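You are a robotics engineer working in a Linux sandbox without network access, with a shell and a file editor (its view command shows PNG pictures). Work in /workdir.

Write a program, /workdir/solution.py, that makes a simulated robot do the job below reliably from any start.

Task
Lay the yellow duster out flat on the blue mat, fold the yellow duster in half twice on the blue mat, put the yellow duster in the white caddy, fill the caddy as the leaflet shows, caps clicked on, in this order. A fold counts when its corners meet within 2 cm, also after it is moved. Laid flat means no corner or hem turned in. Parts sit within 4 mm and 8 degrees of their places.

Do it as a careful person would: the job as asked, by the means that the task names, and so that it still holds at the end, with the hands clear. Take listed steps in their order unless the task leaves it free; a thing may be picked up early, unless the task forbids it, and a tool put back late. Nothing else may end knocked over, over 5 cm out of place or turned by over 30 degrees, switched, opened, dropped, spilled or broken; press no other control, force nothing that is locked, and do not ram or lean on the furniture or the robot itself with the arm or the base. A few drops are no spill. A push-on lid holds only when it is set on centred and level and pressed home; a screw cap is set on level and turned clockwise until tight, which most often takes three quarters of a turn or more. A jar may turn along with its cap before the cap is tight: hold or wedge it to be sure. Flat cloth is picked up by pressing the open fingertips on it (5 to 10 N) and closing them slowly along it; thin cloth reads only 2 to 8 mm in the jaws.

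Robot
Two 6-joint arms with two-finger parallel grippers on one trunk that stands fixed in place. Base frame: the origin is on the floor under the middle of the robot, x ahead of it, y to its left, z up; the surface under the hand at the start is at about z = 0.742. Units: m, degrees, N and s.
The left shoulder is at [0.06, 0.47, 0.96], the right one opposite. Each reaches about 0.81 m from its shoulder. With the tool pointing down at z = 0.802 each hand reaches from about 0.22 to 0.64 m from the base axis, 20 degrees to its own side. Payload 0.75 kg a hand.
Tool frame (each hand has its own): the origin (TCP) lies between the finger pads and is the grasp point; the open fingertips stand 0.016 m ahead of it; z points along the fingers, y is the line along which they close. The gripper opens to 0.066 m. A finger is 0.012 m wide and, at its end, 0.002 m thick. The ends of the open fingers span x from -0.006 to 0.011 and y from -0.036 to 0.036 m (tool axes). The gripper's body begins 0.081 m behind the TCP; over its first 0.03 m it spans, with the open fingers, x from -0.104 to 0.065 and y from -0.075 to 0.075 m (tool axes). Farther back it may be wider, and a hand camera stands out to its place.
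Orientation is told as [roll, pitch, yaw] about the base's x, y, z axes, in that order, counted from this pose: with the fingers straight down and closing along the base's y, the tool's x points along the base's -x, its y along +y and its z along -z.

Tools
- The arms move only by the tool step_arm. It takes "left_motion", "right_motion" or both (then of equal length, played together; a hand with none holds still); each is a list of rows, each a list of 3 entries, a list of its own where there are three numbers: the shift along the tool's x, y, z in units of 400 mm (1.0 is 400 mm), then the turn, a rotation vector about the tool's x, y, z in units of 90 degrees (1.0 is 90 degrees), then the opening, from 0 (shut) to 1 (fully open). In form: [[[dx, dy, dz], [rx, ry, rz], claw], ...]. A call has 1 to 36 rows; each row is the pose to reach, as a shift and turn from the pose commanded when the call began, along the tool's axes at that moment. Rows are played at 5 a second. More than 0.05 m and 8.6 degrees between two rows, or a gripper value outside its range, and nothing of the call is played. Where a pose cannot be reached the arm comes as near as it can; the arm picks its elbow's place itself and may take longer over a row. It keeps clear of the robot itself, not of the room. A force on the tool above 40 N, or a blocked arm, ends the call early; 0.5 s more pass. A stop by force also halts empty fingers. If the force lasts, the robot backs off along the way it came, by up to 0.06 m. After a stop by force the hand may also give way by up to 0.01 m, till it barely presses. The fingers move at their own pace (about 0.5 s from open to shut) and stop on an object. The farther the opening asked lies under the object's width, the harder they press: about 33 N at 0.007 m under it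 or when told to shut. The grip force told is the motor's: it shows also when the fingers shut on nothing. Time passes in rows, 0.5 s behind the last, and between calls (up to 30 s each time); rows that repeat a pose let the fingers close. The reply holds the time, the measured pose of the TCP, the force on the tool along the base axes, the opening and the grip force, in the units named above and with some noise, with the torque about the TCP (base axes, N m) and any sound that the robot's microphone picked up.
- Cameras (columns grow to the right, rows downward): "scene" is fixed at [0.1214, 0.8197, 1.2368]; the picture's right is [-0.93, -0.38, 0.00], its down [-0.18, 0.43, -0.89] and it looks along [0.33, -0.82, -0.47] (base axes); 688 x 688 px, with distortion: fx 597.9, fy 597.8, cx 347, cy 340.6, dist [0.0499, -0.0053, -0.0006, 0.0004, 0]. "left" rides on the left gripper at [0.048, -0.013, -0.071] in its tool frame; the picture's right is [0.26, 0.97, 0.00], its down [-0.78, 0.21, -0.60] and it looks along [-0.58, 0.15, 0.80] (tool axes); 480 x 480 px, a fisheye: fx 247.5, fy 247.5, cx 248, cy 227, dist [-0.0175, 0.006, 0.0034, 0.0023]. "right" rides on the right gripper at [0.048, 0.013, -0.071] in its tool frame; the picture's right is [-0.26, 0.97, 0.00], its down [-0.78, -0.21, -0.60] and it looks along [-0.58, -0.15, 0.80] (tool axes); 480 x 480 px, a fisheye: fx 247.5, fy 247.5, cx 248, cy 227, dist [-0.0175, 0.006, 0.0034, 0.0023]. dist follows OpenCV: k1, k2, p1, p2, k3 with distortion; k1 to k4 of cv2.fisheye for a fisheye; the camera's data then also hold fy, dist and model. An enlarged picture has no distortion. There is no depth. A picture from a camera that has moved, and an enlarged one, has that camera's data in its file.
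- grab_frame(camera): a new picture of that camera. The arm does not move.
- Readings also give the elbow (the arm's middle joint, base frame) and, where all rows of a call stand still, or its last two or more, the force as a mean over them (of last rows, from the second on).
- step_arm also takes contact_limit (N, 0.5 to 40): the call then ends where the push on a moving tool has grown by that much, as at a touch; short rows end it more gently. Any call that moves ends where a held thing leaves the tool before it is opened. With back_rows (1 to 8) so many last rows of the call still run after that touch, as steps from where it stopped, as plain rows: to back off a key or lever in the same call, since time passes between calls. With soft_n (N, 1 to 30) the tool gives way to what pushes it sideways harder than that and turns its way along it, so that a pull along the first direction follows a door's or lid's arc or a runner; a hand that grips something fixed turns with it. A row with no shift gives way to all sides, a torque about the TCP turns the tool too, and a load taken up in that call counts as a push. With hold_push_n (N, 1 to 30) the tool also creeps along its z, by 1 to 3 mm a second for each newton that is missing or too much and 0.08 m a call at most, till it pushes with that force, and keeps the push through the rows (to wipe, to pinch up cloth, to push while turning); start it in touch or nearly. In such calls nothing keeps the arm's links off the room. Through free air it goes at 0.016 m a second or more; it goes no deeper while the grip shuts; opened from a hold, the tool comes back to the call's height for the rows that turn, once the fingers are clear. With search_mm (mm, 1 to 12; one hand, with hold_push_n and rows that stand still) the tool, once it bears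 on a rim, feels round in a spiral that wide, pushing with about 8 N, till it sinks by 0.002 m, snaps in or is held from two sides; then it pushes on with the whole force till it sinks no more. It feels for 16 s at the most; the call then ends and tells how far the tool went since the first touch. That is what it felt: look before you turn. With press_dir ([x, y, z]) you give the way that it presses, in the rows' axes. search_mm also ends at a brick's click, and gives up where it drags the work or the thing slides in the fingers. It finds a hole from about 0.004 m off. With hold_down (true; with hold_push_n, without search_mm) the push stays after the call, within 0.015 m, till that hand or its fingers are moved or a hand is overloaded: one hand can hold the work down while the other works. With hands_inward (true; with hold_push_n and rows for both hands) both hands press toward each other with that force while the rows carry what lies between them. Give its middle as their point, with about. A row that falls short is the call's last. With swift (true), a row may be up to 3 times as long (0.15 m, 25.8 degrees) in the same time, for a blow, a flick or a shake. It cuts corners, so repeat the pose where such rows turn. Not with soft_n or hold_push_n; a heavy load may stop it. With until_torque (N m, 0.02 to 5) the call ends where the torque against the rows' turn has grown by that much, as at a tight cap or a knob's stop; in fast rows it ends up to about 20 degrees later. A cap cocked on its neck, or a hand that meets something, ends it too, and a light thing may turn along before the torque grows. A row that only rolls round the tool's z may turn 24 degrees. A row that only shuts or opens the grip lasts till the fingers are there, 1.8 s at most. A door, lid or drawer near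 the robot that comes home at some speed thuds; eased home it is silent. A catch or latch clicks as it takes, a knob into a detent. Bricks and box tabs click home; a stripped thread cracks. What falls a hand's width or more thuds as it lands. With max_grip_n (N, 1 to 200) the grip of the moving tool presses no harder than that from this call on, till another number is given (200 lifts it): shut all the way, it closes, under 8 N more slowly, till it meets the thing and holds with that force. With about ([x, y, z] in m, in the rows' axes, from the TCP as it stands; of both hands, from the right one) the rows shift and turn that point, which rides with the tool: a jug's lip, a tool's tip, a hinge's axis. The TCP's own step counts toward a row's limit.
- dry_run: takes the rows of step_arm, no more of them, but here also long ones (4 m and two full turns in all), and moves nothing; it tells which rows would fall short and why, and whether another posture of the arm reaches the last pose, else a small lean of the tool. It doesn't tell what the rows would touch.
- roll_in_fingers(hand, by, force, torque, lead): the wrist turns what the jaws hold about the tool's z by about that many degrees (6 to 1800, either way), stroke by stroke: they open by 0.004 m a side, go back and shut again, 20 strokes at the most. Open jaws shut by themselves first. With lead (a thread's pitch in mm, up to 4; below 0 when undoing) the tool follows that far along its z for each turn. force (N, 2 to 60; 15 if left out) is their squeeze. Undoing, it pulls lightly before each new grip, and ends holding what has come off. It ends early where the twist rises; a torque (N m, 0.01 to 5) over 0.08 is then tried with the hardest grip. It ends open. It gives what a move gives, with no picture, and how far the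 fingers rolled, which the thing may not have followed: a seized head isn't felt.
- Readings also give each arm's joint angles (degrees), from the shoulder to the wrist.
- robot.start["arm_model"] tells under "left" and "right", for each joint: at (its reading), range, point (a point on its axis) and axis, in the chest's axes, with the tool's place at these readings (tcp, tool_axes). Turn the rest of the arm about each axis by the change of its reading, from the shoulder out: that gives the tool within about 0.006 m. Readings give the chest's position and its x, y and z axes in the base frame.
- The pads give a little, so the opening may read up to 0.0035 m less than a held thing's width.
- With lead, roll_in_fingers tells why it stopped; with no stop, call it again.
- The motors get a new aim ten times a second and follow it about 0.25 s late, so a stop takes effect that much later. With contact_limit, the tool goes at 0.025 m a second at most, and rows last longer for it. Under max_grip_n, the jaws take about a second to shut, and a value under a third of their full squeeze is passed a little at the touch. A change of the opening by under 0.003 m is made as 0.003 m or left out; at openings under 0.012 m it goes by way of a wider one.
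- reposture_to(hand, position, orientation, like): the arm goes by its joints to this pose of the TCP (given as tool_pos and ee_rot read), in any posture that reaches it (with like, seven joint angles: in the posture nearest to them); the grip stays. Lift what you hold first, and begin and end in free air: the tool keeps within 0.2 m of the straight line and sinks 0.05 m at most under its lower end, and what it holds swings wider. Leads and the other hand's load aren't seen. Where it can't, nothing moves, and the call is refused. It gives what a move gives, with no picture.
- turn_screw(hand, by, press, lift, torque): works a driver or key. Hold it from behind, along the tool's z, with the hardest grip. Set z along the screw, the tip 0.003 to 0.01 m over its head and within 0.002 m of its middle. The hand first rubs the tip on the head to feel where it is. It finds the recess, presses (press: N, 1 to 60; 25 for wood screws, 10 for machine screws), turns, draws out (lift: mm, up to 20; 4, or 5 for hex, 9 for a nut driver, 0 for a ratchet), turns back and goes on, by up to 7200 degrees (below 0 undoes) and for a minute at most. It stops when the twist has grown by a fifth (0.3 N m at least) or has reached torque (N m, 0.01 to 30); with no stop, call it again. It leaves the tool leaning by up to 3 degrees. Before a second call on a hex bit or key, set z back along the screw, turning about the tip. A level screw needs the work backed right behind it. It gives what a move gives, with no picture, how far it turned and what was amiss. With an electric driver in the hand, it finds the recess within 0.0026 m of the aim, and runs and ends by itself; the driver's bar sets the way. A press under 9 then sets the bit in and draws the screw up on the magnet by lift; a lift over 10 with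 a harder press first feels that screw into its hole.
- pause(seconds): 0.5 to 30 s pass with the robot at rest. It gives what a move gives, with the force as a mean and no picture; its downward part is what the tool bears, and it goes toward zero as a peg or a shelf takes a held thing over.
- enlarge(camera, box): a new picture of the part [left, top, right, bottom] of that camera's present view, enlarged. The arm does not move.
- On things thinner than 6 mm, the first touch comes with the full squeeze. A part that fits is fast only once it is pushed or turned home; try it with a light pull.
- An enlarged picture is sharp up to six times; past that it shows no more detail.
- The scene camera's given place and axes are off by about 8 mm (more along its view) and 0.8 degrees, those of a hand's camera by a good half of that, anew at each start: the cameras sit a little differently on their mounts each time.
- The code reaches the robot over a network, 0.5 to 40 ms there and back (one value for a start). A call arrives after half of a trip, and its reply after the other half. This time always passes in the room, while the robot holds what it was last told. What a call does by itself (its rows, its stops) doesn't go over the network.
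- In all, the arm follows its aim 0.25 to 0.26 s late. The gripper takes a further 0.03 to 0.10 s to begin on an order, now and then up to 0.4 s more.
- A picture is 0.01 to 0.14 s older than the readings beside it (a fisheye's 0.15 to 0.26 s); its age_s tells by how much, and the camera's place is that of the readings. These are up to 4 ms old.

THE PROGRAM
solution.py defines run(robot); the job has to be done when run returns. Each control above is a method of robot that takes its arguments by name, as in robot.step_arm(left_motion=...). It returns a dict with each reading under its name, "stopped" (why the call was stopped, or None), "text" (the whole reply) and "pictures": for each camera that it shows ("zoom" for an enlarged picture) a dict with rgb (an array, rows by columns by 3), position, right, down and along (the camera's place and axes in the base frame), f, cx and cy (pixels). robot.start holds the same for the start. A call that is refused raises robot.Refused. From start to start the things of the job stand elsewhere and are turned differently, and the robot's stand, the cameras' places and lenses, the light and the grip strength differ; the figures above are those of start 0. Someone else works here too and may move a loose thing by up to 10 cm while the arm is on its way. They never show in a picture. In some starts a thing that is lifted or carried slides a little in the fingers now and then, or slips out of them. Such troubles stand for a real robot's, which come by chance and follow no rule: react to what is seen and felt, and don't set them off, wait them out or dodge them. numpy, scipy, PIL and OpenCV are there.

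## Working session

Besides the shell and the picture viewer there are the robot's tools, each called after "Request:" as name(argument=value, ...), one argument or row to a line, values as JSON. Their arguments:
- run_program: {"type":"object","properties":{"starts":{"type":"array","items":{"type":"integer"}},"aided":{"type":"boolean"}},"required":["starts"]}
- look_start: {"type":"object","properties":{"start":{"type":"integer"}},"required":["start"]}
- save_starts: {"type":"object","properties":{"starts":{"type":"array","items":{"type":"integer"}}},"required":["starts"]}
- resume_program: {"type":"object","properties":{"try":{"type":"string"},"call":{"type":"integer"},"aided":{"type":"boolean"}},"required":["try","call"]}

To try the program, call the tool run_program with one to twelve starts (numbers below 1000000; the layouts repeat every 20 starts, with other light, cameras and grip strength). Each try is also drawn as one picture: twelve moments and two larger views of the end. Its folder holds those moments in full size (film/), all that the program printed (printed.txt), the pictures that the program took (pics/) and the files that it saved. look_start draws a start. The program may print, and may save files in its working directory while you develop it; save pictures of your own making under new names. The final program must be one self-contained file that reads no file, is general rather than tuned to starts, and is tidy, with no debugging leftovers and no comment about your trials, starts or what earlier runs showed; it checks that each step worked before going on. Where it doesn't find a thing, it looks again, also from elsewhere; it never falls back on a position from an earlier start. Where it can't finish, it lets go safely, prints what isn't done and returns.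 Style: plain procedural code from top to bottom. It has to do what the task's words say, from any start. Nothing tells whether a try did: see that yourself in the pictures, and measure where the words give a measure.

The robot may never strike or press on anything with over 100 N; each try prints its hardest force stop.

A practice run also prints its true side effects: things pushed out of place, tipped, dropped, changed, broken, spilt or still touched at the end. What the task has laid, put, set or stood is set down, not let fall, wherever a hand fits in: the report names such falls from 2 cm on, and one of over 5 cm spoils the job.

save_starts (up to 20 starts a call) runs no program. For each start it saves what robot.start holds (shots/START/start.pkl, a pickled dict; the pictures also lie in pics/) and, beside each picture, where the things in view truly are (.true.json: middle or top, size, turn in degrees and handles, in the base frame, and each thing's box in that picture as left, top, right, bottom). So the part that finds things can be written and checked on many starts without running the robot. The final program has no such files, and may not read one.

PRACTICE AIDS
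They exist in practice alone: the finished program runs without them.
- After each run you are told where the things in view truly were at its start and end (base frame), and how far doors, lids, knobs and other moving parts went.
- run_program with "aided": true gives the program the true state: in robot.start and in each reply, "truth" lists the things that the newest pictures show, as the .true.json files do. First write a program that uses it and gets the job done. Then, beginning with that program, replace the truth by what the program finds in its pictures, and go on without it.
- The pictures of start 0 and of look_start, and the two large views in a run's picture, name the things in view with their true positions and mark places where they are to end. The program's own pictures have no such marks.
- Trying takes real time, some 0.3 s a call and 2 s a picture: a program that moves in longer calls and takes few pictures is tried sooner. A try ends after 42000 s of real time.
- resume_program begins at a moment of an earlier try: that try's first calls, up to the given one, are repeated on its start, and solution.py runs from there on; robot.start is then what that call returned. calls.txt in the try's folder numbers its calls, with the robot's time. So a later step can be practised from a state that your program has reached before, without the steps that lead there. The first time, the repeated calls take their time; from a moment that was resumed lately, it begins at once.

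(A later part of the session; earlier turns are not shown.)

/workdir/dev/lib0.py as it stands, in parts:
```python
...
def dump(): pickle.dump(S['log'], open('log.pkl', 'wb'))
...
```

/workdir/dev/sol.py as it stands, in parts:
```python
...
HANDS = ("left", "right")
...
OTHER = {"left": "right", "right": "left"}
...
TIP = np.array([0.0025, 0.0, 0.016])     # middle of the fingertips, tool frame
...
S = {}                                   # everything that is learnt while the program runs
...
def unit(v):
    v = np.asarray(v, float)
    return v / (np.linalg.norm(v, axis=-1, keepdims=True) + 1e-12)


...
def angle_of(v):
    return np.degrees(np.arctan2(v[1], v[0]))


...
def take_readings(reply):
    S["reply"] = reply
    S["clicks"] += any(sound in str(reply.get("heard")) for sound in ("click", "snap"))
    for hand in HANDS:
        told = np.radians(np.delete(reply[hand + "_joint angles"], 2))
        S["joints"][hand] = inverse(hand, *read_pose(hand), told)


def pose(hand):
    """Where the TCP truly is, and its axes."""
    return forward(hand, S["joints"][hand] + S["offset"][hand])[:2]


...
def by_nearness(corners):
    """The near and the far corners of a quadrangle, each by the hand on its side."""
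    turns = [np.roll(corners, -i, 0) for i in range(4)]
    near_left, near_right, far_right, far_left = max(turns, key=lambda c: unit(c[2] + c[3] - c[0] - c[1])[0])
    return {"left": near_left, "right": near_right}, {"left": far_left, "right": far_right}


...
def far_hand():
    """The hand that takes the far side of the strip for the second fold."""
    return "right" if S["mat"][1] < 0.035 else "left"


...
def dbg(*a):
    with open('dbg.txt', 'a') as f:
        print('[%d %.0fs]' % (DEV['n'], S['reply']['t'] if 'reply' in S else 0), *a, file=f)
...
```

```bash
cd /workdir; cat src/h_clothdo.py; cat src/i_unfold.py
```

```text
# ---------------------------------------------------------------- handling the duster

V = {}  #DBG
CLOTH_GRIP = 18
LAYER = 0.0013
STROKING = 0.01                          # how far the fingers are open for a stroke


def tips_at(xy, z, R, opening):
    return tcp_for(at_height(xy, z), R), R, opening


def yaw_of(R):
    """The heading of a tool, apart from its lean."""
    axis = np.cross(R[:, 2], -UP)
    upright = rotvec(unit(axis) * np.arccos(np.clip(-R[2, 2], -1, 1))) @ R
    return angle_of(-upright[:, 0])


def pinch_options(hand, xy, ridge, opening, strict=1.0, wish=None, slides=(), tilts=(0, 12, 18, 24, 30, 36, 42)):
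    """Poses for a pinch at xy whose ridge runs about along a heading, as (cost, pose), the cheapest first.

    The fingers catch best when they lean. They can also make the given slides from there."""
    options, room = [], obstacles()
    toward, ground = bearing(hand, xy), ground_at(xy)
    shifts = [np.zeros(3)] + [at_height(slide, 0) for slide in slides]
    for off in np.r_[-90:270:15, -7.5, 7.5, 172.5, 187.5]:
        heading = toward + wrap(ridge + off - toward)
        least = least_tilt(hand, [at_height(xy, ground + z) + shift for z in (0.01, 0.06) for shift in shifts], heading, 50, 0.006)
        for tilt in [] if least is None else sorted({max(least, tilt) for tilt in tilts}):
            p, R, _ = goal = tips_at(xy, ground + 0.0055 * np.sin(np.radians(tilt)) - 0.001, facing(heading, tilt), opening)
            clear = min(gap(fine_balls(p + shift, R, opening), room) for shift in shifts + [0.04 * UP])
            if clear > 0.002 and all(reachable(hand, p + shift, R) for shift in shifts):
                cost = strict * (wrap(off, 180) / 25) ** 2 + ((tilt - 18) / (40 if tilt > 18 else 14)) ** 2 + 2 * max(0, 1 - clear / 0.025) ** 2
                options.append((cost + (wrap(heading - (toward if wish is None else wish)) / 90) ** 2, goal))
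    return sorted(options, key=lambda option: option[0])


def corner_options(hand, at, inward, inset, opening, strict=1.0, wish=None, slides=()):
    """The fingers straddle the corner and fold it along its bisector, from which it springs flat again."""
    return pinch_options(hand, at + inset * inward, angle_of(inward), opening, strict, wish, slides)


def pair_poses(options, apart=0.016):
    """The cheapest choice of an option for each hand that keeps the arms apart, as (cost, poses), or None."""
    if len(options) < 2:
        return next(((cost, {hand: goal}) for hand in options for cost, goal in options[hand]), None)
    balls = {hand: [arm_balls(hand, *goal) for _, goal in options[hand][:60]] for hand in HANDS}
    pairs = sorted((options["left"][i][0] + options["right"][j][0], i, j)
                   for i in range(len(balls["left"])) for j in range(len(balls["right"])))
    for cost, i, j in pairs:
        if gap(balls["left"][i], balls["right"][j]) > apart:
            return cost, {"left": options["left"][i][1], "right": options["right"][j][1]}
    return None


def slid(goal, by):
    return goal[0] + at_height(by, 0), goal[1], goal[2]


def shifted(hands, shifts):
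    return {hand: slid(S["aim"][hand], shifts[hand]) for hand in hands}


def press_down(goals, force):
    """From just above, bring the fingertips to bear. Tells whether that went without a stop."""
    settle(list(goals), 0.002, 1)
    return not move({hand: pressed(hand, goal, force) for hand, goal in goals.items()}, step=0.008)


def nip(goals):
    """Draw the pressing fingertips together."""
    for _ in range(3):
        set_jaws({hand: 0.0 for hand in goals}, hold=1, max_grip_n=CLOTH_GRIP)
        if all(width(hand) < 0.0008 or S["reply"][hand + "_grip_force"] > 0.7 * CLOTH_GRIP for hand in goals):
            break
    dbg('nip', *[(h[0], round(np.degrees(np.arccos(-g[1][2, 2]))), round(yaw_of(g[1])), width(h), S['reply'][h + '_grip_force'], (miss(h) * 1000).round().tolist()) for h, g in goals.items()])  #DBG


def approach(goals):
    """Take hands to just above their poses, and an idle hand out of the way."""
    ways = {hand: [raised(goal, 0.05), raised(goal, 0.02), raised(goal, 0.011)] for hand, goal in goals.items()}
    if all(norm(S["aim"][hand][0] - way[0][0]) < 0.07 and hand not in S["adrift"] for hand, way in ways.items()):
        move(ways)
    else:
        travel({hand: ways.get(hand, rest_pose(hand)) for hand in HANDS})


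def take_up(goals):
    """With the fingertips pressed on it, pinch the duster and lift it a little. Tells whether every hand has cloth; if not, all let go."""
    nip(goals)
    missed = {hand: (*goal[:2], goal[2] + 0.008) for hand, goal in goals.items() if not has_cloth(hand)}
    if missed:
        move({hand: (goal[0] + 0.02 * UP,) for hand, goal in missed.items()}, step=0.02)
        set_jaws({hand: goal[2] for hand, goal in missed.items()})
        move({hand: raised(goal, 0.011) for hand, goal in missed.items()}, step=0.02)
        press_down(missed, 10)
        nip(missed)
    if all(has_cloth(hand) for hand in goals):
        move({hand: (at_height(S["aim"][hand][0], goal[0][2] + 0.025), goal[1]) for hand, goal in goals.items()}, step=0.02)
    if all(has_cloth(hand) for hand in goals):
        return True
    dbg('MISSED')  #DBG
    let_go(goals)
    return False


def pinch(goals, gives=None):
    """Press the fingertips down, slide them by what the pinch takes up of the cloth, and take the duster up."""
    approach(goals)
    if press_down(goals, 6) and gives:
        move(shifted(goals, gives), step=0.006)
    return take_up(goals)


def unpinch(goals, slides=None):
    """Press the held cloth down and spread the fingers on it, so that the ridge between them lies flat again."""
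    shut = {hand: (*goal[:2], 0.0) for hand, goal in goals.items()}
    move({hand: raised(goal, 0.011) for hand, goal in shut.items()}, step=0.01)
    press_down(shut, 4)
    set_jaws({hand: goal[2] for hand, goal in goals.items()}, rows=4, hold=1)
    if slides:
        move(shifted(goals, slides), step=0.006)
    move({hand: (S["aim"][hand][0] + 0.045 * UP,) for hand in goals}, step=0.02)


def at_most(vector, length):
    return vector * min(1.0, length / (norm(vector) + 1e-9))


def stroke(goals, slides):
    """From just above, slide the uppermost layer of the duster with the fingertips. Friction in the joints may lift them off on the way."""
    if not press_down(goals, 3.5):
        return
    left, touch = dict(slides), {hand: pose(hand)[0][2] for hand in goals}
    for most in (0.006, 0.012, 0.015, 0.015, 0.015):
        before = {hand: pose(hand)[0] for hand in goals if norm(left[hand]) > 0.0018}
        if not before or move({hand: raised(slid(S["aim"][hand], at_most(left[hand], most)), min(0.0, touch[hand] + 0.001 - p[2]))
                               for hand, p in before.items()}, step=0.006):
            break
        for hand, p in before.items():
            left[hand] = left[hand] - (pose(hand)[0] - p)[:2] * (pose(hand)[0][2] < touch[hand] + 0.003)
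    dbg('stroked', *[(h[0], (slides[h] * 1000).round().tolist(), (left[h] * 1000).round().tolist(), round((touch[h] - goals[h][0][2]) * 1000), round((pose(h)[0][2] - touch[h]) * 1000)) for h in goals])  #DBG


def lifted_off(goals, height):
    """The poses at a height straight over where the hands have got to."""
    return {hand: (at_height(pose(hand)[0], goal[0][2] + height), *goal[1:]) for hand, goal in goals.items()}


def has_cloth(hand):
    return 0.0008 < width(hand) < 0.02


def let_go(hands, opening=0.045):
    """Open the fingers and lift them off."""
    set_jaws({h: opening for h in hands})
    move({h: (S["aim"][h][0] - 0.02 * S["aim"][h][1][:, 2] + 0.04 * UP,) for h in hands}, step=0.03)


def holding(hand, xy, height, yaw, lean=10, swing=0.0):
    """A pose with the shut fingertips at xy, so high over the mat, leaning as nearly so far as the reach allows.

    It leans away from the shoulder, or with swing that much more toward the tool's own heading."""
    toward = bearing(hand, xy) + swing * wrap(yaw - bearing(hand, xy), 180)
    steepest = None
    for tilt in sorted(np.arange(0, 66, 2.5), key=lambda tilt: abs(tilt - lean)):
        goal = tips_at(xy, MAT_Z + height, facing(toward, tilt, np.clip(wrap(yaw - toward), -150, 150)), 0.0)
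        body = hand_balls(goal[0], goal[1], 0.045)
        if steepest is None or (body[:, 2] - body[:, 3])[body[:, 3] > 0.02].min() > MAT_Z + 0.006:
            if reachable(hand, goal[0], goal[1], 0.008):
                return goal
            steepest = goal if steepest is None or goal[1][2, 2] > steepest[1][2, 2] else steepest
    if swing > 0:
        return holding(hand, xy, height, yaw, lean, swing - 0.25)
    if norm(xy - S["shoulder"][hand][:2]) < 0.5:
        steepest = tips_at(xy, MAT_Z + height, facing(toward, 0, np.clip(wrap(yaw - toward), -150, 150)), 0.0)
    p = pulled_in(hand, steepest[0], steepest[1], 0)
    if norm(p - steepest[0]) > 0.004: dbg('short', hand, np.round(xy, 3), round(height, 3), norm(p - steepest[0]).round(3))  #DBG
    return p, steepest[1], 0.0


def carry(ways, step=0.04, **options):
    """Take the fingertips through waypoints (xy, height, yaw), leaning the hands apart as far as needed."""
    for lean, swing in ((10, 0), (20, 0), (30, 0), (30, 1), (35, 1), (40, 1), (40, 0.5), (45, 1)):
        poses = {hand: [holding(hand, *point, lean, swing) for point in way] for hand, way in ways.items()}
        if way_gap(poses) > 0.015:
            break
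    if lean > 10: dbg('lean', lean, swing, way_gap(poses).round(3))  #DBG
    return move(poses, step=step, **options)


def grip_of(hand):
    """Where the fingertips are meant to be, and the tool's heading."""
    p, R, _ = S["aim"][hand]
    return (p + R @ TIP)[:2], yaw_of(R)


def line_ways(marks):
    """Waypoints for two hands that hold a line.

    A mark is the line's middle, height, heading (right to left) and length."""
    (left, left_yaw), (right, right_yaw) = grip_of("left"), grip_of("right")
    first = angle_of(left - right)
    return {hand: [(np.asarray(middle) + SIDE[hand] * span / 2 * direction(heading), height, yaw + wrap(heading - first))
                   for middle, height, heading, span in marks] for hand, yaw in zip(HANDS, (left_yaw, right_yaw))}


def hang_up(middle, height, heading, slack=0.0, **options):
    """Lift the held line, turn it and take it to a place."""
    left, right = grip_of("left")[0], grip_of("right")[0]
    start, first = (left + right) / 2, angle_of(left - right)
    return carry(line_ways([(start + t * (middle - start), h * height, first + t * wrap(heading - first), norm(left - right) - slack)
                            for t, h in ((0, 0.4), (0.15, 0.75), (0.4, 1), (0.7, 1), (1, 1))]), **options)


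def held_span():
    return norm(grip_of("left")[0] - grip_of("right")[0])


def work_centre():
    """Where the middle of the flat duster is to lie: on the mat, in reach of both hands, and away from the parts."""
    slack = MAT_HALF - SIDE_LENGTH / 2 - 0.02
    return S["mat"][:2] + np.clip([0.45 - S["mat"][0], -0.015 - 0.4 * max(0.0, S["mat"][:2].sum() - 0.6)], -slack, slack)


def drag_out(hand):
    """Let the duster hang from one hand, then draw it down along the mat's diagonal."""
    side, centre = SIDE[hand], work_centre()
    start = np.array([max(centre[0] - 0.15, S["mat"][0] - 0.18), centre[1] - side * 0.14])
    for reach in np.arange(0.16, 0.0, -0.02):
        end = centre + [0.15, side * reach]
        if room_gap(holding(hand, end, 0.02, bearing(hand, end))) > 0.04:
            break
    here, yaw = grip_of(hand)
    other = {OTHER[hand]: [rest_pose(OTHER[hand])] * 3}
    move({hand: [holding(hand, here, h, yaw + t * wrap(bearing(hand, here) - yaw), 35 * t) for h, t in ((0.15, 0.2), (0.3, 0.6), (0.5, 1))], **other})
    if has_cloth(hand):
        move({hand: holding(hand, start, 0.44, bearing(hand, start), 35)}, hold=2)
        points = [(start + t * (end - start), h) for t, h in ((0.4, 0.24), (0.85, 0.05), (1, 0.022))]
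        carry({hand: [(xy, h, bearing(hand, xy)) for xy, h in points]})
    held = has_cloth(hand)
    let_go([hand])
    return held


def stretch(most):
    """Draw the hands apart till the duster is taut between them. Returns their distance then."""
    def apart(by, **options):
        return move({h: (S["aim"][h][0] + [0, SIDE[h] * by / 2, 0],) for h in HANDS}, **options)

    apart(0.016, step=0.004)
    if most > held_span() and apart(most - held_span(), step=0.005, contact_limit=5):
        dbg('taut', round(held_span(), 3))  #DBG
        for hand in HANDS:
            find_track(hand)
        return held_span() - 0.006
    return held_span()


def lay_down(start, end, height, heading, span, hold=0):
    """Draw the hanging duster down from start to end, with the held line clear of what stands about."""
    room = obstacles()
    for slack, aside in [(slack, aside) for slack in np.arange(0, max(0.001, span - 0.29), 0.02) for aside in (0, 0.012, -0.012, 0.024, -0.024)]:
        ways = line_ways([(start + t * (end - start + [0, aside]), max(0.022, h * height), heading, span - min(1, 1.3 * t) * slack)
                          for t, h in ((0.05, 0.88), (0.45, 0.46), (0.86, 0.11), (1, 0))])
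        if span < 0.3 or min(gap(fine_balls(*holding(hand, *point)[:2], 0.045), room) for hand in HANDS for point in ways[hand][1:]) > 0.012:
            break
    carry(ways, step=0.035, hold=hold)
    dbg('laid', round(slack + abs(aside), 3), *[(width(h), (miss(h) * 1000).round().tolist()) for h in HANDS])  #DBG


def still_held():
    """Tells whether both hands still have the duster. If only one has, that one lays it down."""
    holders = [hand for hand in HANDS if has_cloth(hand)]
    if len(holders) < 2:
        dbg('LOST', holders)  #DBG
        let_go([hand for hand in HANDS if hand not in holders])
    if len(holders) == 1:
        drag_out(holders[0])
    return len(holders) == 2


# ---------------------------------------------------------------- laying the duster out

PATIENCE = 3600                          # after so many seconds the duster is not opened out any more


def by_nearness(corners):
    """The near and the far corners of a quadrangle, each by the hand on its side."""
    turns = [np.roll(corners, -i, 0) for i in range(4)]
    near_left, near_right, far_right, far_left = max(turns, key=lambda c: unit(c[2] + c[3] - c[0] - c[1])[0])
    return {"left": near_left, "right": near_right}, {"left": far_left, "right": far_right}


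def is_corner(cloth, point):
    return any(norm(tip["at"] - point) < 0.011 and 60 < tip["angle"] < 120 for tip in cloth["tips"])


def is_hem(cloth, a, b, shortest, straight=0.022):
    return is_corner(cloth, a) and is_corner(cloth, b) and shortest < norm(a - b) < SIDE_LENGTH + 0.02 and bulge(cloth["outline"], a, b) < straight


def is_flat(cloth):
    """A corner or hem that is turned in shortens a side or makes one crooked."""
    sides = list(zip(cloth["corners"], np.roll(cloth["corners"], 1, 0)))
    crooked = max(bulge(cloth["outline"], a, b) for a, b in sides)
    return cloth["share"] > 0.98 and all(is_hem(cloth, a, b, 0.298 + crooked, 0.012) for a, b in sides)


def is_nearly_flat(cloth):
    corners = cloth["corners"]
    return cloth["share"] > 0.9 and all(norm(a - b) > 0.27 and bulge(cloth["outline"], a, b) < 0.026 for a, b in zip(corners, np.roll(corners, 1, 0)))


def fetch(cloth, toward, attempt):
    """Take the duster by one corner, if it can be the farthest toward a direction, and drag it out on the mat."""
    inset, opening = ((0.022, 0.04), (0.032, 0.05), (0.045, 0.04))[attempt % 3]
    tips = sorted(cloth["tips"], key=lambda tip: 0.0006 * max(0, tip["angle"] - 110) - tip["at"] @ toward)
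    for tip in tips + [dict(at=cloth["centre"], inward=-toward)]:
        hands = sorted(HANDS, key=lambda hand: SIDE[hand] * (-0.08 - tip["at"][1]))
        for hand in hands if (tip["at"] + inset * tip["inward"])[0] > S["mat"][0] - MAT_HALF[0] + 0.01 else []:
            for _, goal in corner_options(hand, tip["at"], tip["inward"], inset, opening, 0.3)[:1]:
                snap(cloth, {hand: goal}, 'fetch')  #DBG
                return pinch({hand: goal}) and drag_out(hand)
    return False


def promise(cloth, a, b, kite):
    """How well the duster should open when it hangs from two tips. What hung lowest last time lies nearest, and is a true corner."""
    length = norm(a["at"] - b["at"])
    sharp = np.prod([np.interp(tip["angle"], [100, 140], [1, 0.5]) for tip in (a, b)])
    if kite:
        return np.exp((length - 0.4) / 0.05) * sharp
    lowest = min(a["at"][0], b["at"][0]) - cloth["outline"][:, 0].min()
    return (sharp * np.exp(-((length - 0.295) / 0.07) ** 2) * np.interp(lowest, [0.01, 0.1], [1, 0.6])
            * np.interp(bulge(cloth["outline"], a["at"], b["at"]), [0.01, 0.06], [1, 0.4]))


def best_pair(cloth, kite, attempt):
    """Poses with which to take the duster by the two tips that promise most, or None.

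    Where two corners may lie on each other, the pinch is set back so that it takes the upper one alone."""
    pairs = [(promise(cloth, left, right, kite), left, right) for left in cloth["tips"] for right in cloth["tips"]
             if norm(left["at"] - right["at"]) > 0.15 and abs(wrap(angle_of(left["at"] - right["at"]) - 90)) < 100]
    best = None
    for worth, left, right in sorted(pairs, key=lambda pair: -pair[0]):
        if best is not None and worth < best[0]:
            break
        skew, options = wrap(angle_of(left["at"] - right["at"]) - 90), {}
        for hand, tip in zip(HANDS, (left, right)):
            doubled = not kite and cloth["share"] < 0.7 and tip["angle"] > 72
            inset, opening = (((0.038, 0.036), (0.055, 0.04), (0.022, 0.036)) if doubled else ((0.025, 0.044), (0.035, 0.05), (0.02, 0.044)))[attempt % 3]
            options[hand] = corner_options(hand, tip["at"], tip["inward"], inset, opening, 0.3, skew - SIDE[hand] * 35)
        found = pair_poses(options)
        if found and (best is None or worth * (1 - 0.03 * found[0]) > best[0]):
            best = worth * (1 - 0.03 * found[0]), found[1]


def spread_away(goals):
    """Lift the duster by two points and lay it down away from the robot; aslant if it hangs by its diagonal."""
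    centre = work_centre()
    near = np.array([max(0.27, centre[0] - 0.21), centre[1]])
    if not pinch(goals):
        return False
    hang_up(near, 0.33, 90, 0.02)
    if not still_held():
        return False
    span = stretch(0.39)
    if span < 0.325:
        lay_down(near, centre + [0.15, 0], 0.33, 90, span)
    else:
        carry(line_ways([(near + [0.01, 0.04], 0.27, 62, span)]))
        lay_down(near + [0.01, 0.04], np.array([centre[0] + 0.07, S["mat"][1] - 0.005]), 0.27, 62, span)
    let_go(HANDS)
    return True


def near_corner_poses(corners, inset, opening, gives=None):
    near, far = by_nearness(corners)
    inward = {h: unit(unit(far[h] - near[h]) + unit(near[OTHER[h]] - near[h])) for h in HANDS}
    found = pair_poses({h: corner_options(h, near[h] + (gives[h] if gives else 0), inward[h], inset, opening, 3) for h in HANDS})
    return found and found[1]


def square_at(centre, turn=0.0):
    return centre + SIDE_LENGTH / 2 * np.array([[-1, -1], [1, -1], [1, 1], [-1, 1]]) @ turn_z(turn)[:2, :2].T


def spread_toward(cloth, attempt):
    """Lift the duster by its near corners, lay it down toward the robot and spread the corners out again."""
    inset, opening, give = 0.018 + 0.004 * (attempt % 2), 0.032 + 0.006 * (attempt % 2), 0.003
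    centre, near = work_centre(), by_nearness(cloth["corners"])[0]
    goals = near_corner_poses(cloth["corners"], inset, opening)
    ends = near_corner_poses(square_at(centre), inset, opening, {h: np.array([0, -SIDE[h] * give]) for h in HANDS})
    snap(cloth, goals, 'toward')  #DBG
    if not goals or not ends or not pinch(goals, {h: (give + 0.002) * unit(near[OTHER[h]] - near[h]) for h in HANDS}):
        return False
    far = np.array([min(centre[0] + 0.21, 0.69), centre[1]])
    span = SIDE_LENGTH - inset * 2 ** 0.5 - 2 * give
    hang_up(far, 0.32, 90, held_span() - span)
    if not still_held():
        return False
    lay_down(far, centre + [inset / 2 ** 0.5 - SIDE_LENGTH / 2 + 0.008, 0], 0.32, 90, span)
    unpinch(ends, {h: np.array([-0.004, SIDE[h] * (give + 0.005)]) for h in HANDS})
    return True


def iron(points, inward, pulls):
    """Skim out over two points of the hem, to knock flat what stands up there, and on the way pull them out."""
    options, runs = {}, {}
    for hand in HANDS:
        for runs[hand] in np.outer([-0.026, -0.014, 0.0], inward[hand]):
            options[hand] = corner_options(hand, points[hand], inward[hand], 0.028, STROKING, 0, None, [0.03 * inward[hand], pulls[hand] + runs[hand]])
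            if options[hand]:
                break
    found = pair_poses({hand: options[hand] for hand in HANDS if options[hand]})
    dbg('iron', found and list(found[1]), *[(pulls[h] * 1000).round().tolist() for h in HANDS])  #DBG
    if found:
        goals = {h: raised(goal, 0.002) for h, goal in found[1].items()}
        approach({h: slid(goal, 0.03 * inward[h]) for h, goal in goals.items()})
        move({h: [raised(slid(goal, 0.025 * inward[h]), 0.004), raised(goal, 0.004)] for h, goal in goals.items()}, step=0.012)
        stroke(goals, pulls)
        move({h: [goal, slid(goal, runs[h]), raised(slid(goal, runs[h]), 0.04)] for h, goal in lifted_off(goals, 0.004).items()}, step=0.012)


def smooth(cloth):
    """Stroke the corners, and the sides if they are drawn in, out to where they lie when the duster is flat."""
    corners, centre = cloth["corners"], cloth["corners"].mean(0)
    ideal = square_at(centre, np.degrees(np.angle(((corners - centre) @ [1, 1j] * 1j ** -np.arange(4)).sum())) + 135)
    (near, far), (ideal_near, ideal_far) = by_nearness(corners), by_nearness(ideal)
    across = {h: unit(ideal_near[OTHER[h]] - ideal_near[h]) for h in HANDS}
    waist = {h: edge_at(cloth, centre, across[h]) for h in HANDS}
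    lack = SIDE_LENGTH - norm(waist["left"] - waist["right"])
    if lack > 0.012:
        iron(waist, across, {h: -(lack / 2 + 0.003) * across[h] for h in HANDS})
    for row, ideal_row in ((near, ideal_near), (far, ideal_far)):
        inward = {h: unit(centre - row[h]) for h in HANDS}
        iron(row, inward, {h: at_most(ideal_row[h] - row[h] - 0.004 * inward[h], 0.03) for h in HANDS})


def lay_flat(cloth, toward):
    """Open the duster out, beginning with its corner that lies toward a direction. Returns what is seen of it when it is flat."""
    last, best, idle, spreads, smoothings = None, 0.0, 0 if cloth["share"] > 0.45 else 9, 0, 0
    for step in range(100):
        near, whole = by_nearness(cloth["corners"])[0], on_mat(cloth["corners"])
        best, idle = (cloth["share"], 0) if last and cloth["share"] > best + 0.08 else (best, idle + (last != "smoothed"))
        dbg('STEP', step, last, round(cloth['share'], 3), (norm(cloth['corners'] - np.roll(cloth['corners'], 1, 0)) * 1000).round().tolist(), [int(is_corner(cloth, c)) for c in cloth['corners']], tgaps()); tcloth('step')  #DBG
        if last == "smoothed" and whole and is_flat(cloth):
            return cloth
        if S["reply"]["t"] > PATIENCE:
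            break
        if smoothings < (2 if cloth["share"] < 0.95 else 3) and whole and is_nearly_flat(cloth):
            snap(cloth, {}, 'smooth')  #DBG
            smooth(cloth)
            last, smoothings = "smoothed", smoothings + 1
        elif idle > 5 or not on_mat(cloth["centre"], 0.06):
            last, best, spreads, smoothings = "kite" if fetch(cloth, toward, step) else None, 0.0, 0, 0
            toward = direction(180 + 40 * (step % 3 - 1)) if last else toward
        elif last != "missed" and spreads < 3 and (
                cloth["share"] > 0.88 and norm(near["left"] - near["right"]) > 0.28
                or cloth["share"] > 0.72 and is_hem(cloth, near["left"], near["right"], 0.285 if last == "laid" else 0.295)):
            last, spreads, smoothings = "spread" if spread_toward(cloth, spreads) else "missed", spreads + 1, 0
        else:
            goals = best_pair(cloth, last == "kite", idle)
            snap(cloth, goals, 'pair')  #DBG
            last, idle = ("laid", idle) if goals and spread_away(goals) else (last, idle + 1)
            spreads = smoothings = 0
        cloth = find_cloth(work_centre() if last else cloth["centre"])
    raise GiveUp("the duster does not lie flat")
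```

```bash
cd /workdir; cat > dev/stat44.py <<'E'
import sys,glob,os,re
sys.path.insert(0,'/workdir/dev')
from sol import *
rows=[]
for d in sorted(sum([glob.glob('/workdir/runs/'+p) for p in sys.argv[1:]],[])):
    try: log,st=pickle.load(open(d+'/log.pkl','rb'))
    except Exception: continue
    S.clear(); S.update(st); S['tables']={}; S.setdefault('adrift',set()); byn={l['n']:l for l in log}; on=False
    outer=far_hand(); inner=OTHER[outer]; reads=None
    def tip(n,h):
        take_readings(byn[n]); p,R=pose(h); return (p+R@TIP)[:2]*1000, R
    for l in open(d+'/dbg.txt'):
        t=re.match(r'\[(\d+) (\d+)s\] (.*)',l)
        if not t: continue
        n,_,r=t.groups(); n=int(n)
        if r.startswith('ORDER'): o=eval(r[6:])
        m=re.match(r'T (\w+) ([\d.]+) (\[[^\]]*\]) (\[\[.*\]\])',r)
        if m and m[1]=='FOLD1': reads={}; tops={}
        q=re.match(r'read (\w) (\[[^\]]*\]) rim (\[[^\]]*\]) (\[.*\])',r)
        if q and reads is not None:
            lo=eval(q[4]); tops[q[1]]=np.array(eval(q[2]))
            if q[1] not in reads and lo: reads[q[1]]=np.array(eval(q[2]))+lo[0]
        if m and m[1]=='ALIGNED':
            on=True; A=np.array(eval(m[4]),float)[o]; hang=False; nips=[]; rd=reads; tp=dict(tops); reads=None; hems=[]
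            try: c=pickle.load(open(d+'/cloth_%04d.pkl'%n,'rb'))
            except Exception: on=False
        if on and r.startswith('nip'): nips.append(n)
        if on and m and m[1]=='lifted': wl={h:byn[n][h+'_grip_width']*1000 for h in HANDS}
        if on and m and m[1]=='hang': hang=True
        if on and m and m[1]=='FOLD2':
            on=False
            if not hang or len(nips)!=2 or len(rd)<2: continue
            F=np.array(eval(m[4]),float)[o]
            near,far=by_nearness(c['corners']); along=unit(A[2,:2]-A[1,:2]); mid=(A[1,:2]+A[2,:2])/2
            N0,RN=tip(nips[0]-1,inner); C0,RC=tip(nips[0]-1,outer); N1,_=tip(nips[0],inner); C1,_=tip(nips[1],outer)
            bn,bf=by_nearness(c['box'])
            dirs=dict(true=along,below=unit(rd['l']-rd['r']),top=unit(tp['l']-tp['r']),box=unit(bn['left']-bn['right']),near=unit(near['left']-near['right']),far=unit(far['left']-far['right']))
            row=dict(run=d[-13:-10]+d[-5:],far=outer[0],sx=(F[2]-F[1])[0],sy=(F[2]-F[1])[1])
            for k,u in dirs.items(): row['d_'+k]=(C0-N0)@u
            row['d1']=(C1-N1)@along
            row['dsf']=(C0-500*(far['left']+far['right']))@along
            row['ndr']=(N1-N0)@along
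            row['N0']=(N0-mid)@along
            row['bm']=((rd['l']+rd['r'])/2-mid)@along
            row['sn']=(500*(near['left']+near['right'])-mid)@along
            row['bx']=(c['box'].mean(0)*1000-mid)@along
            row['head']=angle_of(along)-90
            row['wC']=byn[nips[1]][outer+'_grip_width']*1000
            row['x']=mid[0]/10; row['y']=mid[1]/10
            rows.append(row)
print(*['%7s'%k for k in rows[0]])
for r in sorted(rows,key=lambda r:r['far']): print(*[x if isinstance(x,str) else '%7.1f'%x for x in r.values()])
pickle.dump(rows,open('/tmp/r44.pkl','wb'))
for f in 'lr':
    rr=[r for r in rows if r['far']==f and abs(r['sx'])<40]
    y=np.array([r['sx'] for r in rr]); print(f,len(rr),y.mean().round(1),y.std().round(1))
    for k in rr[0]:
        if k[0]=='d':
            x=np.array([r[k] for r in rr]); p=np.polyfit(x,y,1); print('  ',k,p.round(2),'res',(y-np.polyval(p,x)).std().round(1),'zero at',round(-p[1]/p[0],1))
E
python3 dev/stat44.py '060_*' '061_*' '062_*'
```

```text
Traceback (most recent call last):
  File "/workdir/dev/stat44.py", line 24, in <module>
    on=True; A=np.array(eval(m[4]),float)[o]; hang=False; nips=[]; rd=reads; tp=dict(tops); reads=None; hems=[]
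                                                                                     ^^^^
NameError: name 'tops' is not defined
```

```bash
cd /workdir; python3 dev/stat44.py '061_*' '062_*'
```

```text
    run     far      sx      sy  d_true d_below   d_top   d_box  d_near   d_far      d1     dsf     ndr      N0      bm      sn      bx    head      wC       x       y
061t5561 l   -15.0     6.0     0.9    -0.5     0.4    -1.2    -2.4    -0.2    -5.1     3.6     2.2     1.9     0.0    -3.9    -2.5    -0.4     8.8    36.6     7.8
061t5562 l    -7.0    13.0    -2.3    -2.8    -2.8    -1.8    -3.5    -3.4    -1.9     1.5     0.8     6.0     2.5    -3.5    -3.5     0.7     9.8    30.6     7.1
061t5572 l   -18.0     3.0    -1.2     1.0     1.5    -0.8    -0.7    -0.6    -5.4     3.0     1.8     0.4    -0.0    -3.3    -3.8     0.4     9.2    30.6     8.0
061t5578 l    -3.0    -2.0     3.7     2.3     2.8     3.3     4.6     3.8     3.5     2.4     1.2     0.9    -0.5    -2.4    -0.3     0.0     9.7    32.0     6.0
062t5581 l   -13.0    11.0     1.2     3.9     3.4     1.3     0.2    -0.2    -2.6     2.7     1.4    -0.3    -1.7    -5.6    -4.1     3.1     7.6    36.5     7.7
062t5585 l     0.0     2.0    -7.0    -9.7    -7.9    -6.4    -8.1    -5.7   -11.4     3.0     3.1     7.4     3.0    -6.1    -4.8     0.2     9.0    30.1     7.8
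062t5598 l     4.0     4.0    -0.9     3.0     5.7    -0.1     0.1    -0.8    -3.6     1.8     1.9     6.3     6.5     2.6     3.9     3.7     1.5    30.2     3.9
061t5560 r    -6.0     8.0     0.9     0.9     3.2     1.1    -1.9    -0.1     5.9    -1.5    -3.7    -1.8     0.0    -0.9    -1.5    -0.7     9.4    30.7    -2.4
061t5560 r   -12.0     8.0    -0.8    -0.7    -1.2    -1.4    -2.3    -4.2     4.8     1.4    -4.9    -0.4     0.0    -2.1    -2.9    -1.1     8.2    30.1    -2.2
061t5563 r    22.0    27.0    14.7     9.2     6.2     5.1     6.3     3.0    17.3    -1.6    -2.5    -7.9    -4.6    -6.3     0.4    -1.8     9.3    37.3    -6.0
061t5564 r     1.0     2.0     8.5     8.1     8.5     7.5     7.5     6.6    13.2     1.2    -4.9    -2.7    -0.4    -2.6     1.1    -2.7     8.6    31.6    -1.4
061t5566 r    -1.0     4.0     8.0     8.9     8.4     9.7     7.8     9.1     8.9     2.2    -2.4    -5.0    -1.0    -3.4    -3.2    -0.7     8.7    32.6    -6.0
061t5568 r     1.0     4.0     5.3     5.3     4.9     4.4     5.7     5.2     6.3     1.4    -3.3    -1.5     0.5    -1.7     0.0    -0.4     8.7    30.4    -6.4
061t5574 r    56.0    10.0    -2.9    -2.4    -2.9    -3.6    -3.3    -3.4    -1.3     0.4    -3.9     0.9     0.5    -2.8    -1.9    -0.4     9.4    30.8    -6.2
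061t5574 r    -5.0     3.0    -2.9    -3.8    -6.6    -2.6    -3.0    -3.2    -2.4     1.3    -3.0     0.1     2.0    -1.6    -2.9    -0.4     9.7    30.9    -5.8
061t5577 r   -10.0     8.0     5.6     6.1     7.0     6.0     4.5     6.4     7.6     1.5    -1.4    -5.3    -2.0    -1.8    -1.0    -0.2     8.6    31.8    -6.4
062t5583 r     3.0     6.0     8.5     9.3     9.3     7.2     7.5     4.2     9.2     1.7    -0.5    -4.7    -0.5    -3.2    -0.6     0.7     9.0    36.7    -6.3
062t5583 r    11.0    16.0     9.7    12.5     8.8     3.3     7.1    -1.5     7.2     1.0     0.7    -1.5     2.9    -0.2     4.2     0.9     8.4    36.4    -7.5
062t5590 r    -7.0     6.0    -0.9    -0.4    -1.8    -0.4    -3.2     4.7     1.7     0.2    -3.3    -0.6    -0.0    -3.2    -3.7    -1.6     8.8    30.2    -1.9
062t5590 r   -12.0     1.0    -1.7    -1.7    -4.9    -2.5    -2.6    -2.5     2.9    -0.8    -3.4     0.0    -0.0    -3.4    -2.6     0.9     8.5    30.4    -2.5
062t5591 r   -12.0     7.0     3.5     3.6     2.2     1.3     3.0     3.2     3.7     1.6    -2.7    -1.7     0.5    -5.2    -3.9    -1.3     8.3    30.4    -1.7
062t5593 r   -14.0     9.0     1.7     0.9     0.4     1.7     1.0     2.2     7.6     0.6    -5.5    -0.9    -0.5     0.3     0.2    -0.7     8.6    30.6    -1.5
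062t5595 r    -1.0     1.0     4.3     3.9     3.9     4.2     3.0     4.1     8.7     0.6    -2.5    -2.4     0.5    -2.4    -0.0    -1.3     8.4    31.1    -2.5
062t5596 r    -3.0     8.0    -1.4    -1.0    -0.1     0.8     0.2    -2.0     4.9    -0.1    -4.7     0.8     1.5    -1.7    -2.2     2.0     8.2    31.1    -2.6
062t5597 r   -11.0     9.0     2.1     3.1     2.6     2.9     1.7     2.9     6.0     1.0    -4.1    -2.0    -2.0    -0.5    -0.8    -0.9     8.6    32.1    -6.0
062t5597 r     2.0     4.0     5.3     3.5     4.4     5.0     4.8     4.9     8.7     1.2    -0.9    -2.9     1.0    -0.3     1.2    -0.5     7.9    32.4    -5.9
062t5599 r     2.0     8.0     3.5     3.0     3.4     4.5     3.2     3.2     0.7     0.8     0.2    -3.5    -0.0    -1.6    -1.2     1.8     8.3    30.9    -3.3
l 7 -7.4 7.6
   d_true [-0.69 -7.98] res 7.3 zero at -11.6
   d_below [-0.44 -7.61] res 7.4 zero at -17.3
   d_top [-0.17 -7.36] res 7.6 zero at -44.0
   d_box [-0.46 -7.81] res 7.5 zero at -16.9
   d_near [-0.16 -7.66] res 7.6 zero at -46.5
   d_far [-0.53 -7.95] res 7.5 zero at -15.1
   d1 [-0.01 -7.46] res 7.6 zero at -811.2
   dsf [-6.35  8.94] res 6.3 zero at 1.4
r 19 -2.7 8.7
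   d_true [ 1.51 -8.63] res 5.5 zero at 5.7
   d_below [ 1.34 -7.69] res 6.6 zero at 5.8
   d_top [ 1.08 -6.08] res 7.3 zero at 5.6
   d_box [ 1.26 -6.57] res 7.7 zero at 5.2
   d_near [ 1.42 -6.48] res 6.9 zero at 4.6
   d_far [ 0.44 -3.81] res 8.6 zero at 8.6
   d1 [  1.17 -10.28] res 7.2 zero at 8.8
   dsf [-1.81 -1.44] res 8.5 zero at -0.8
```

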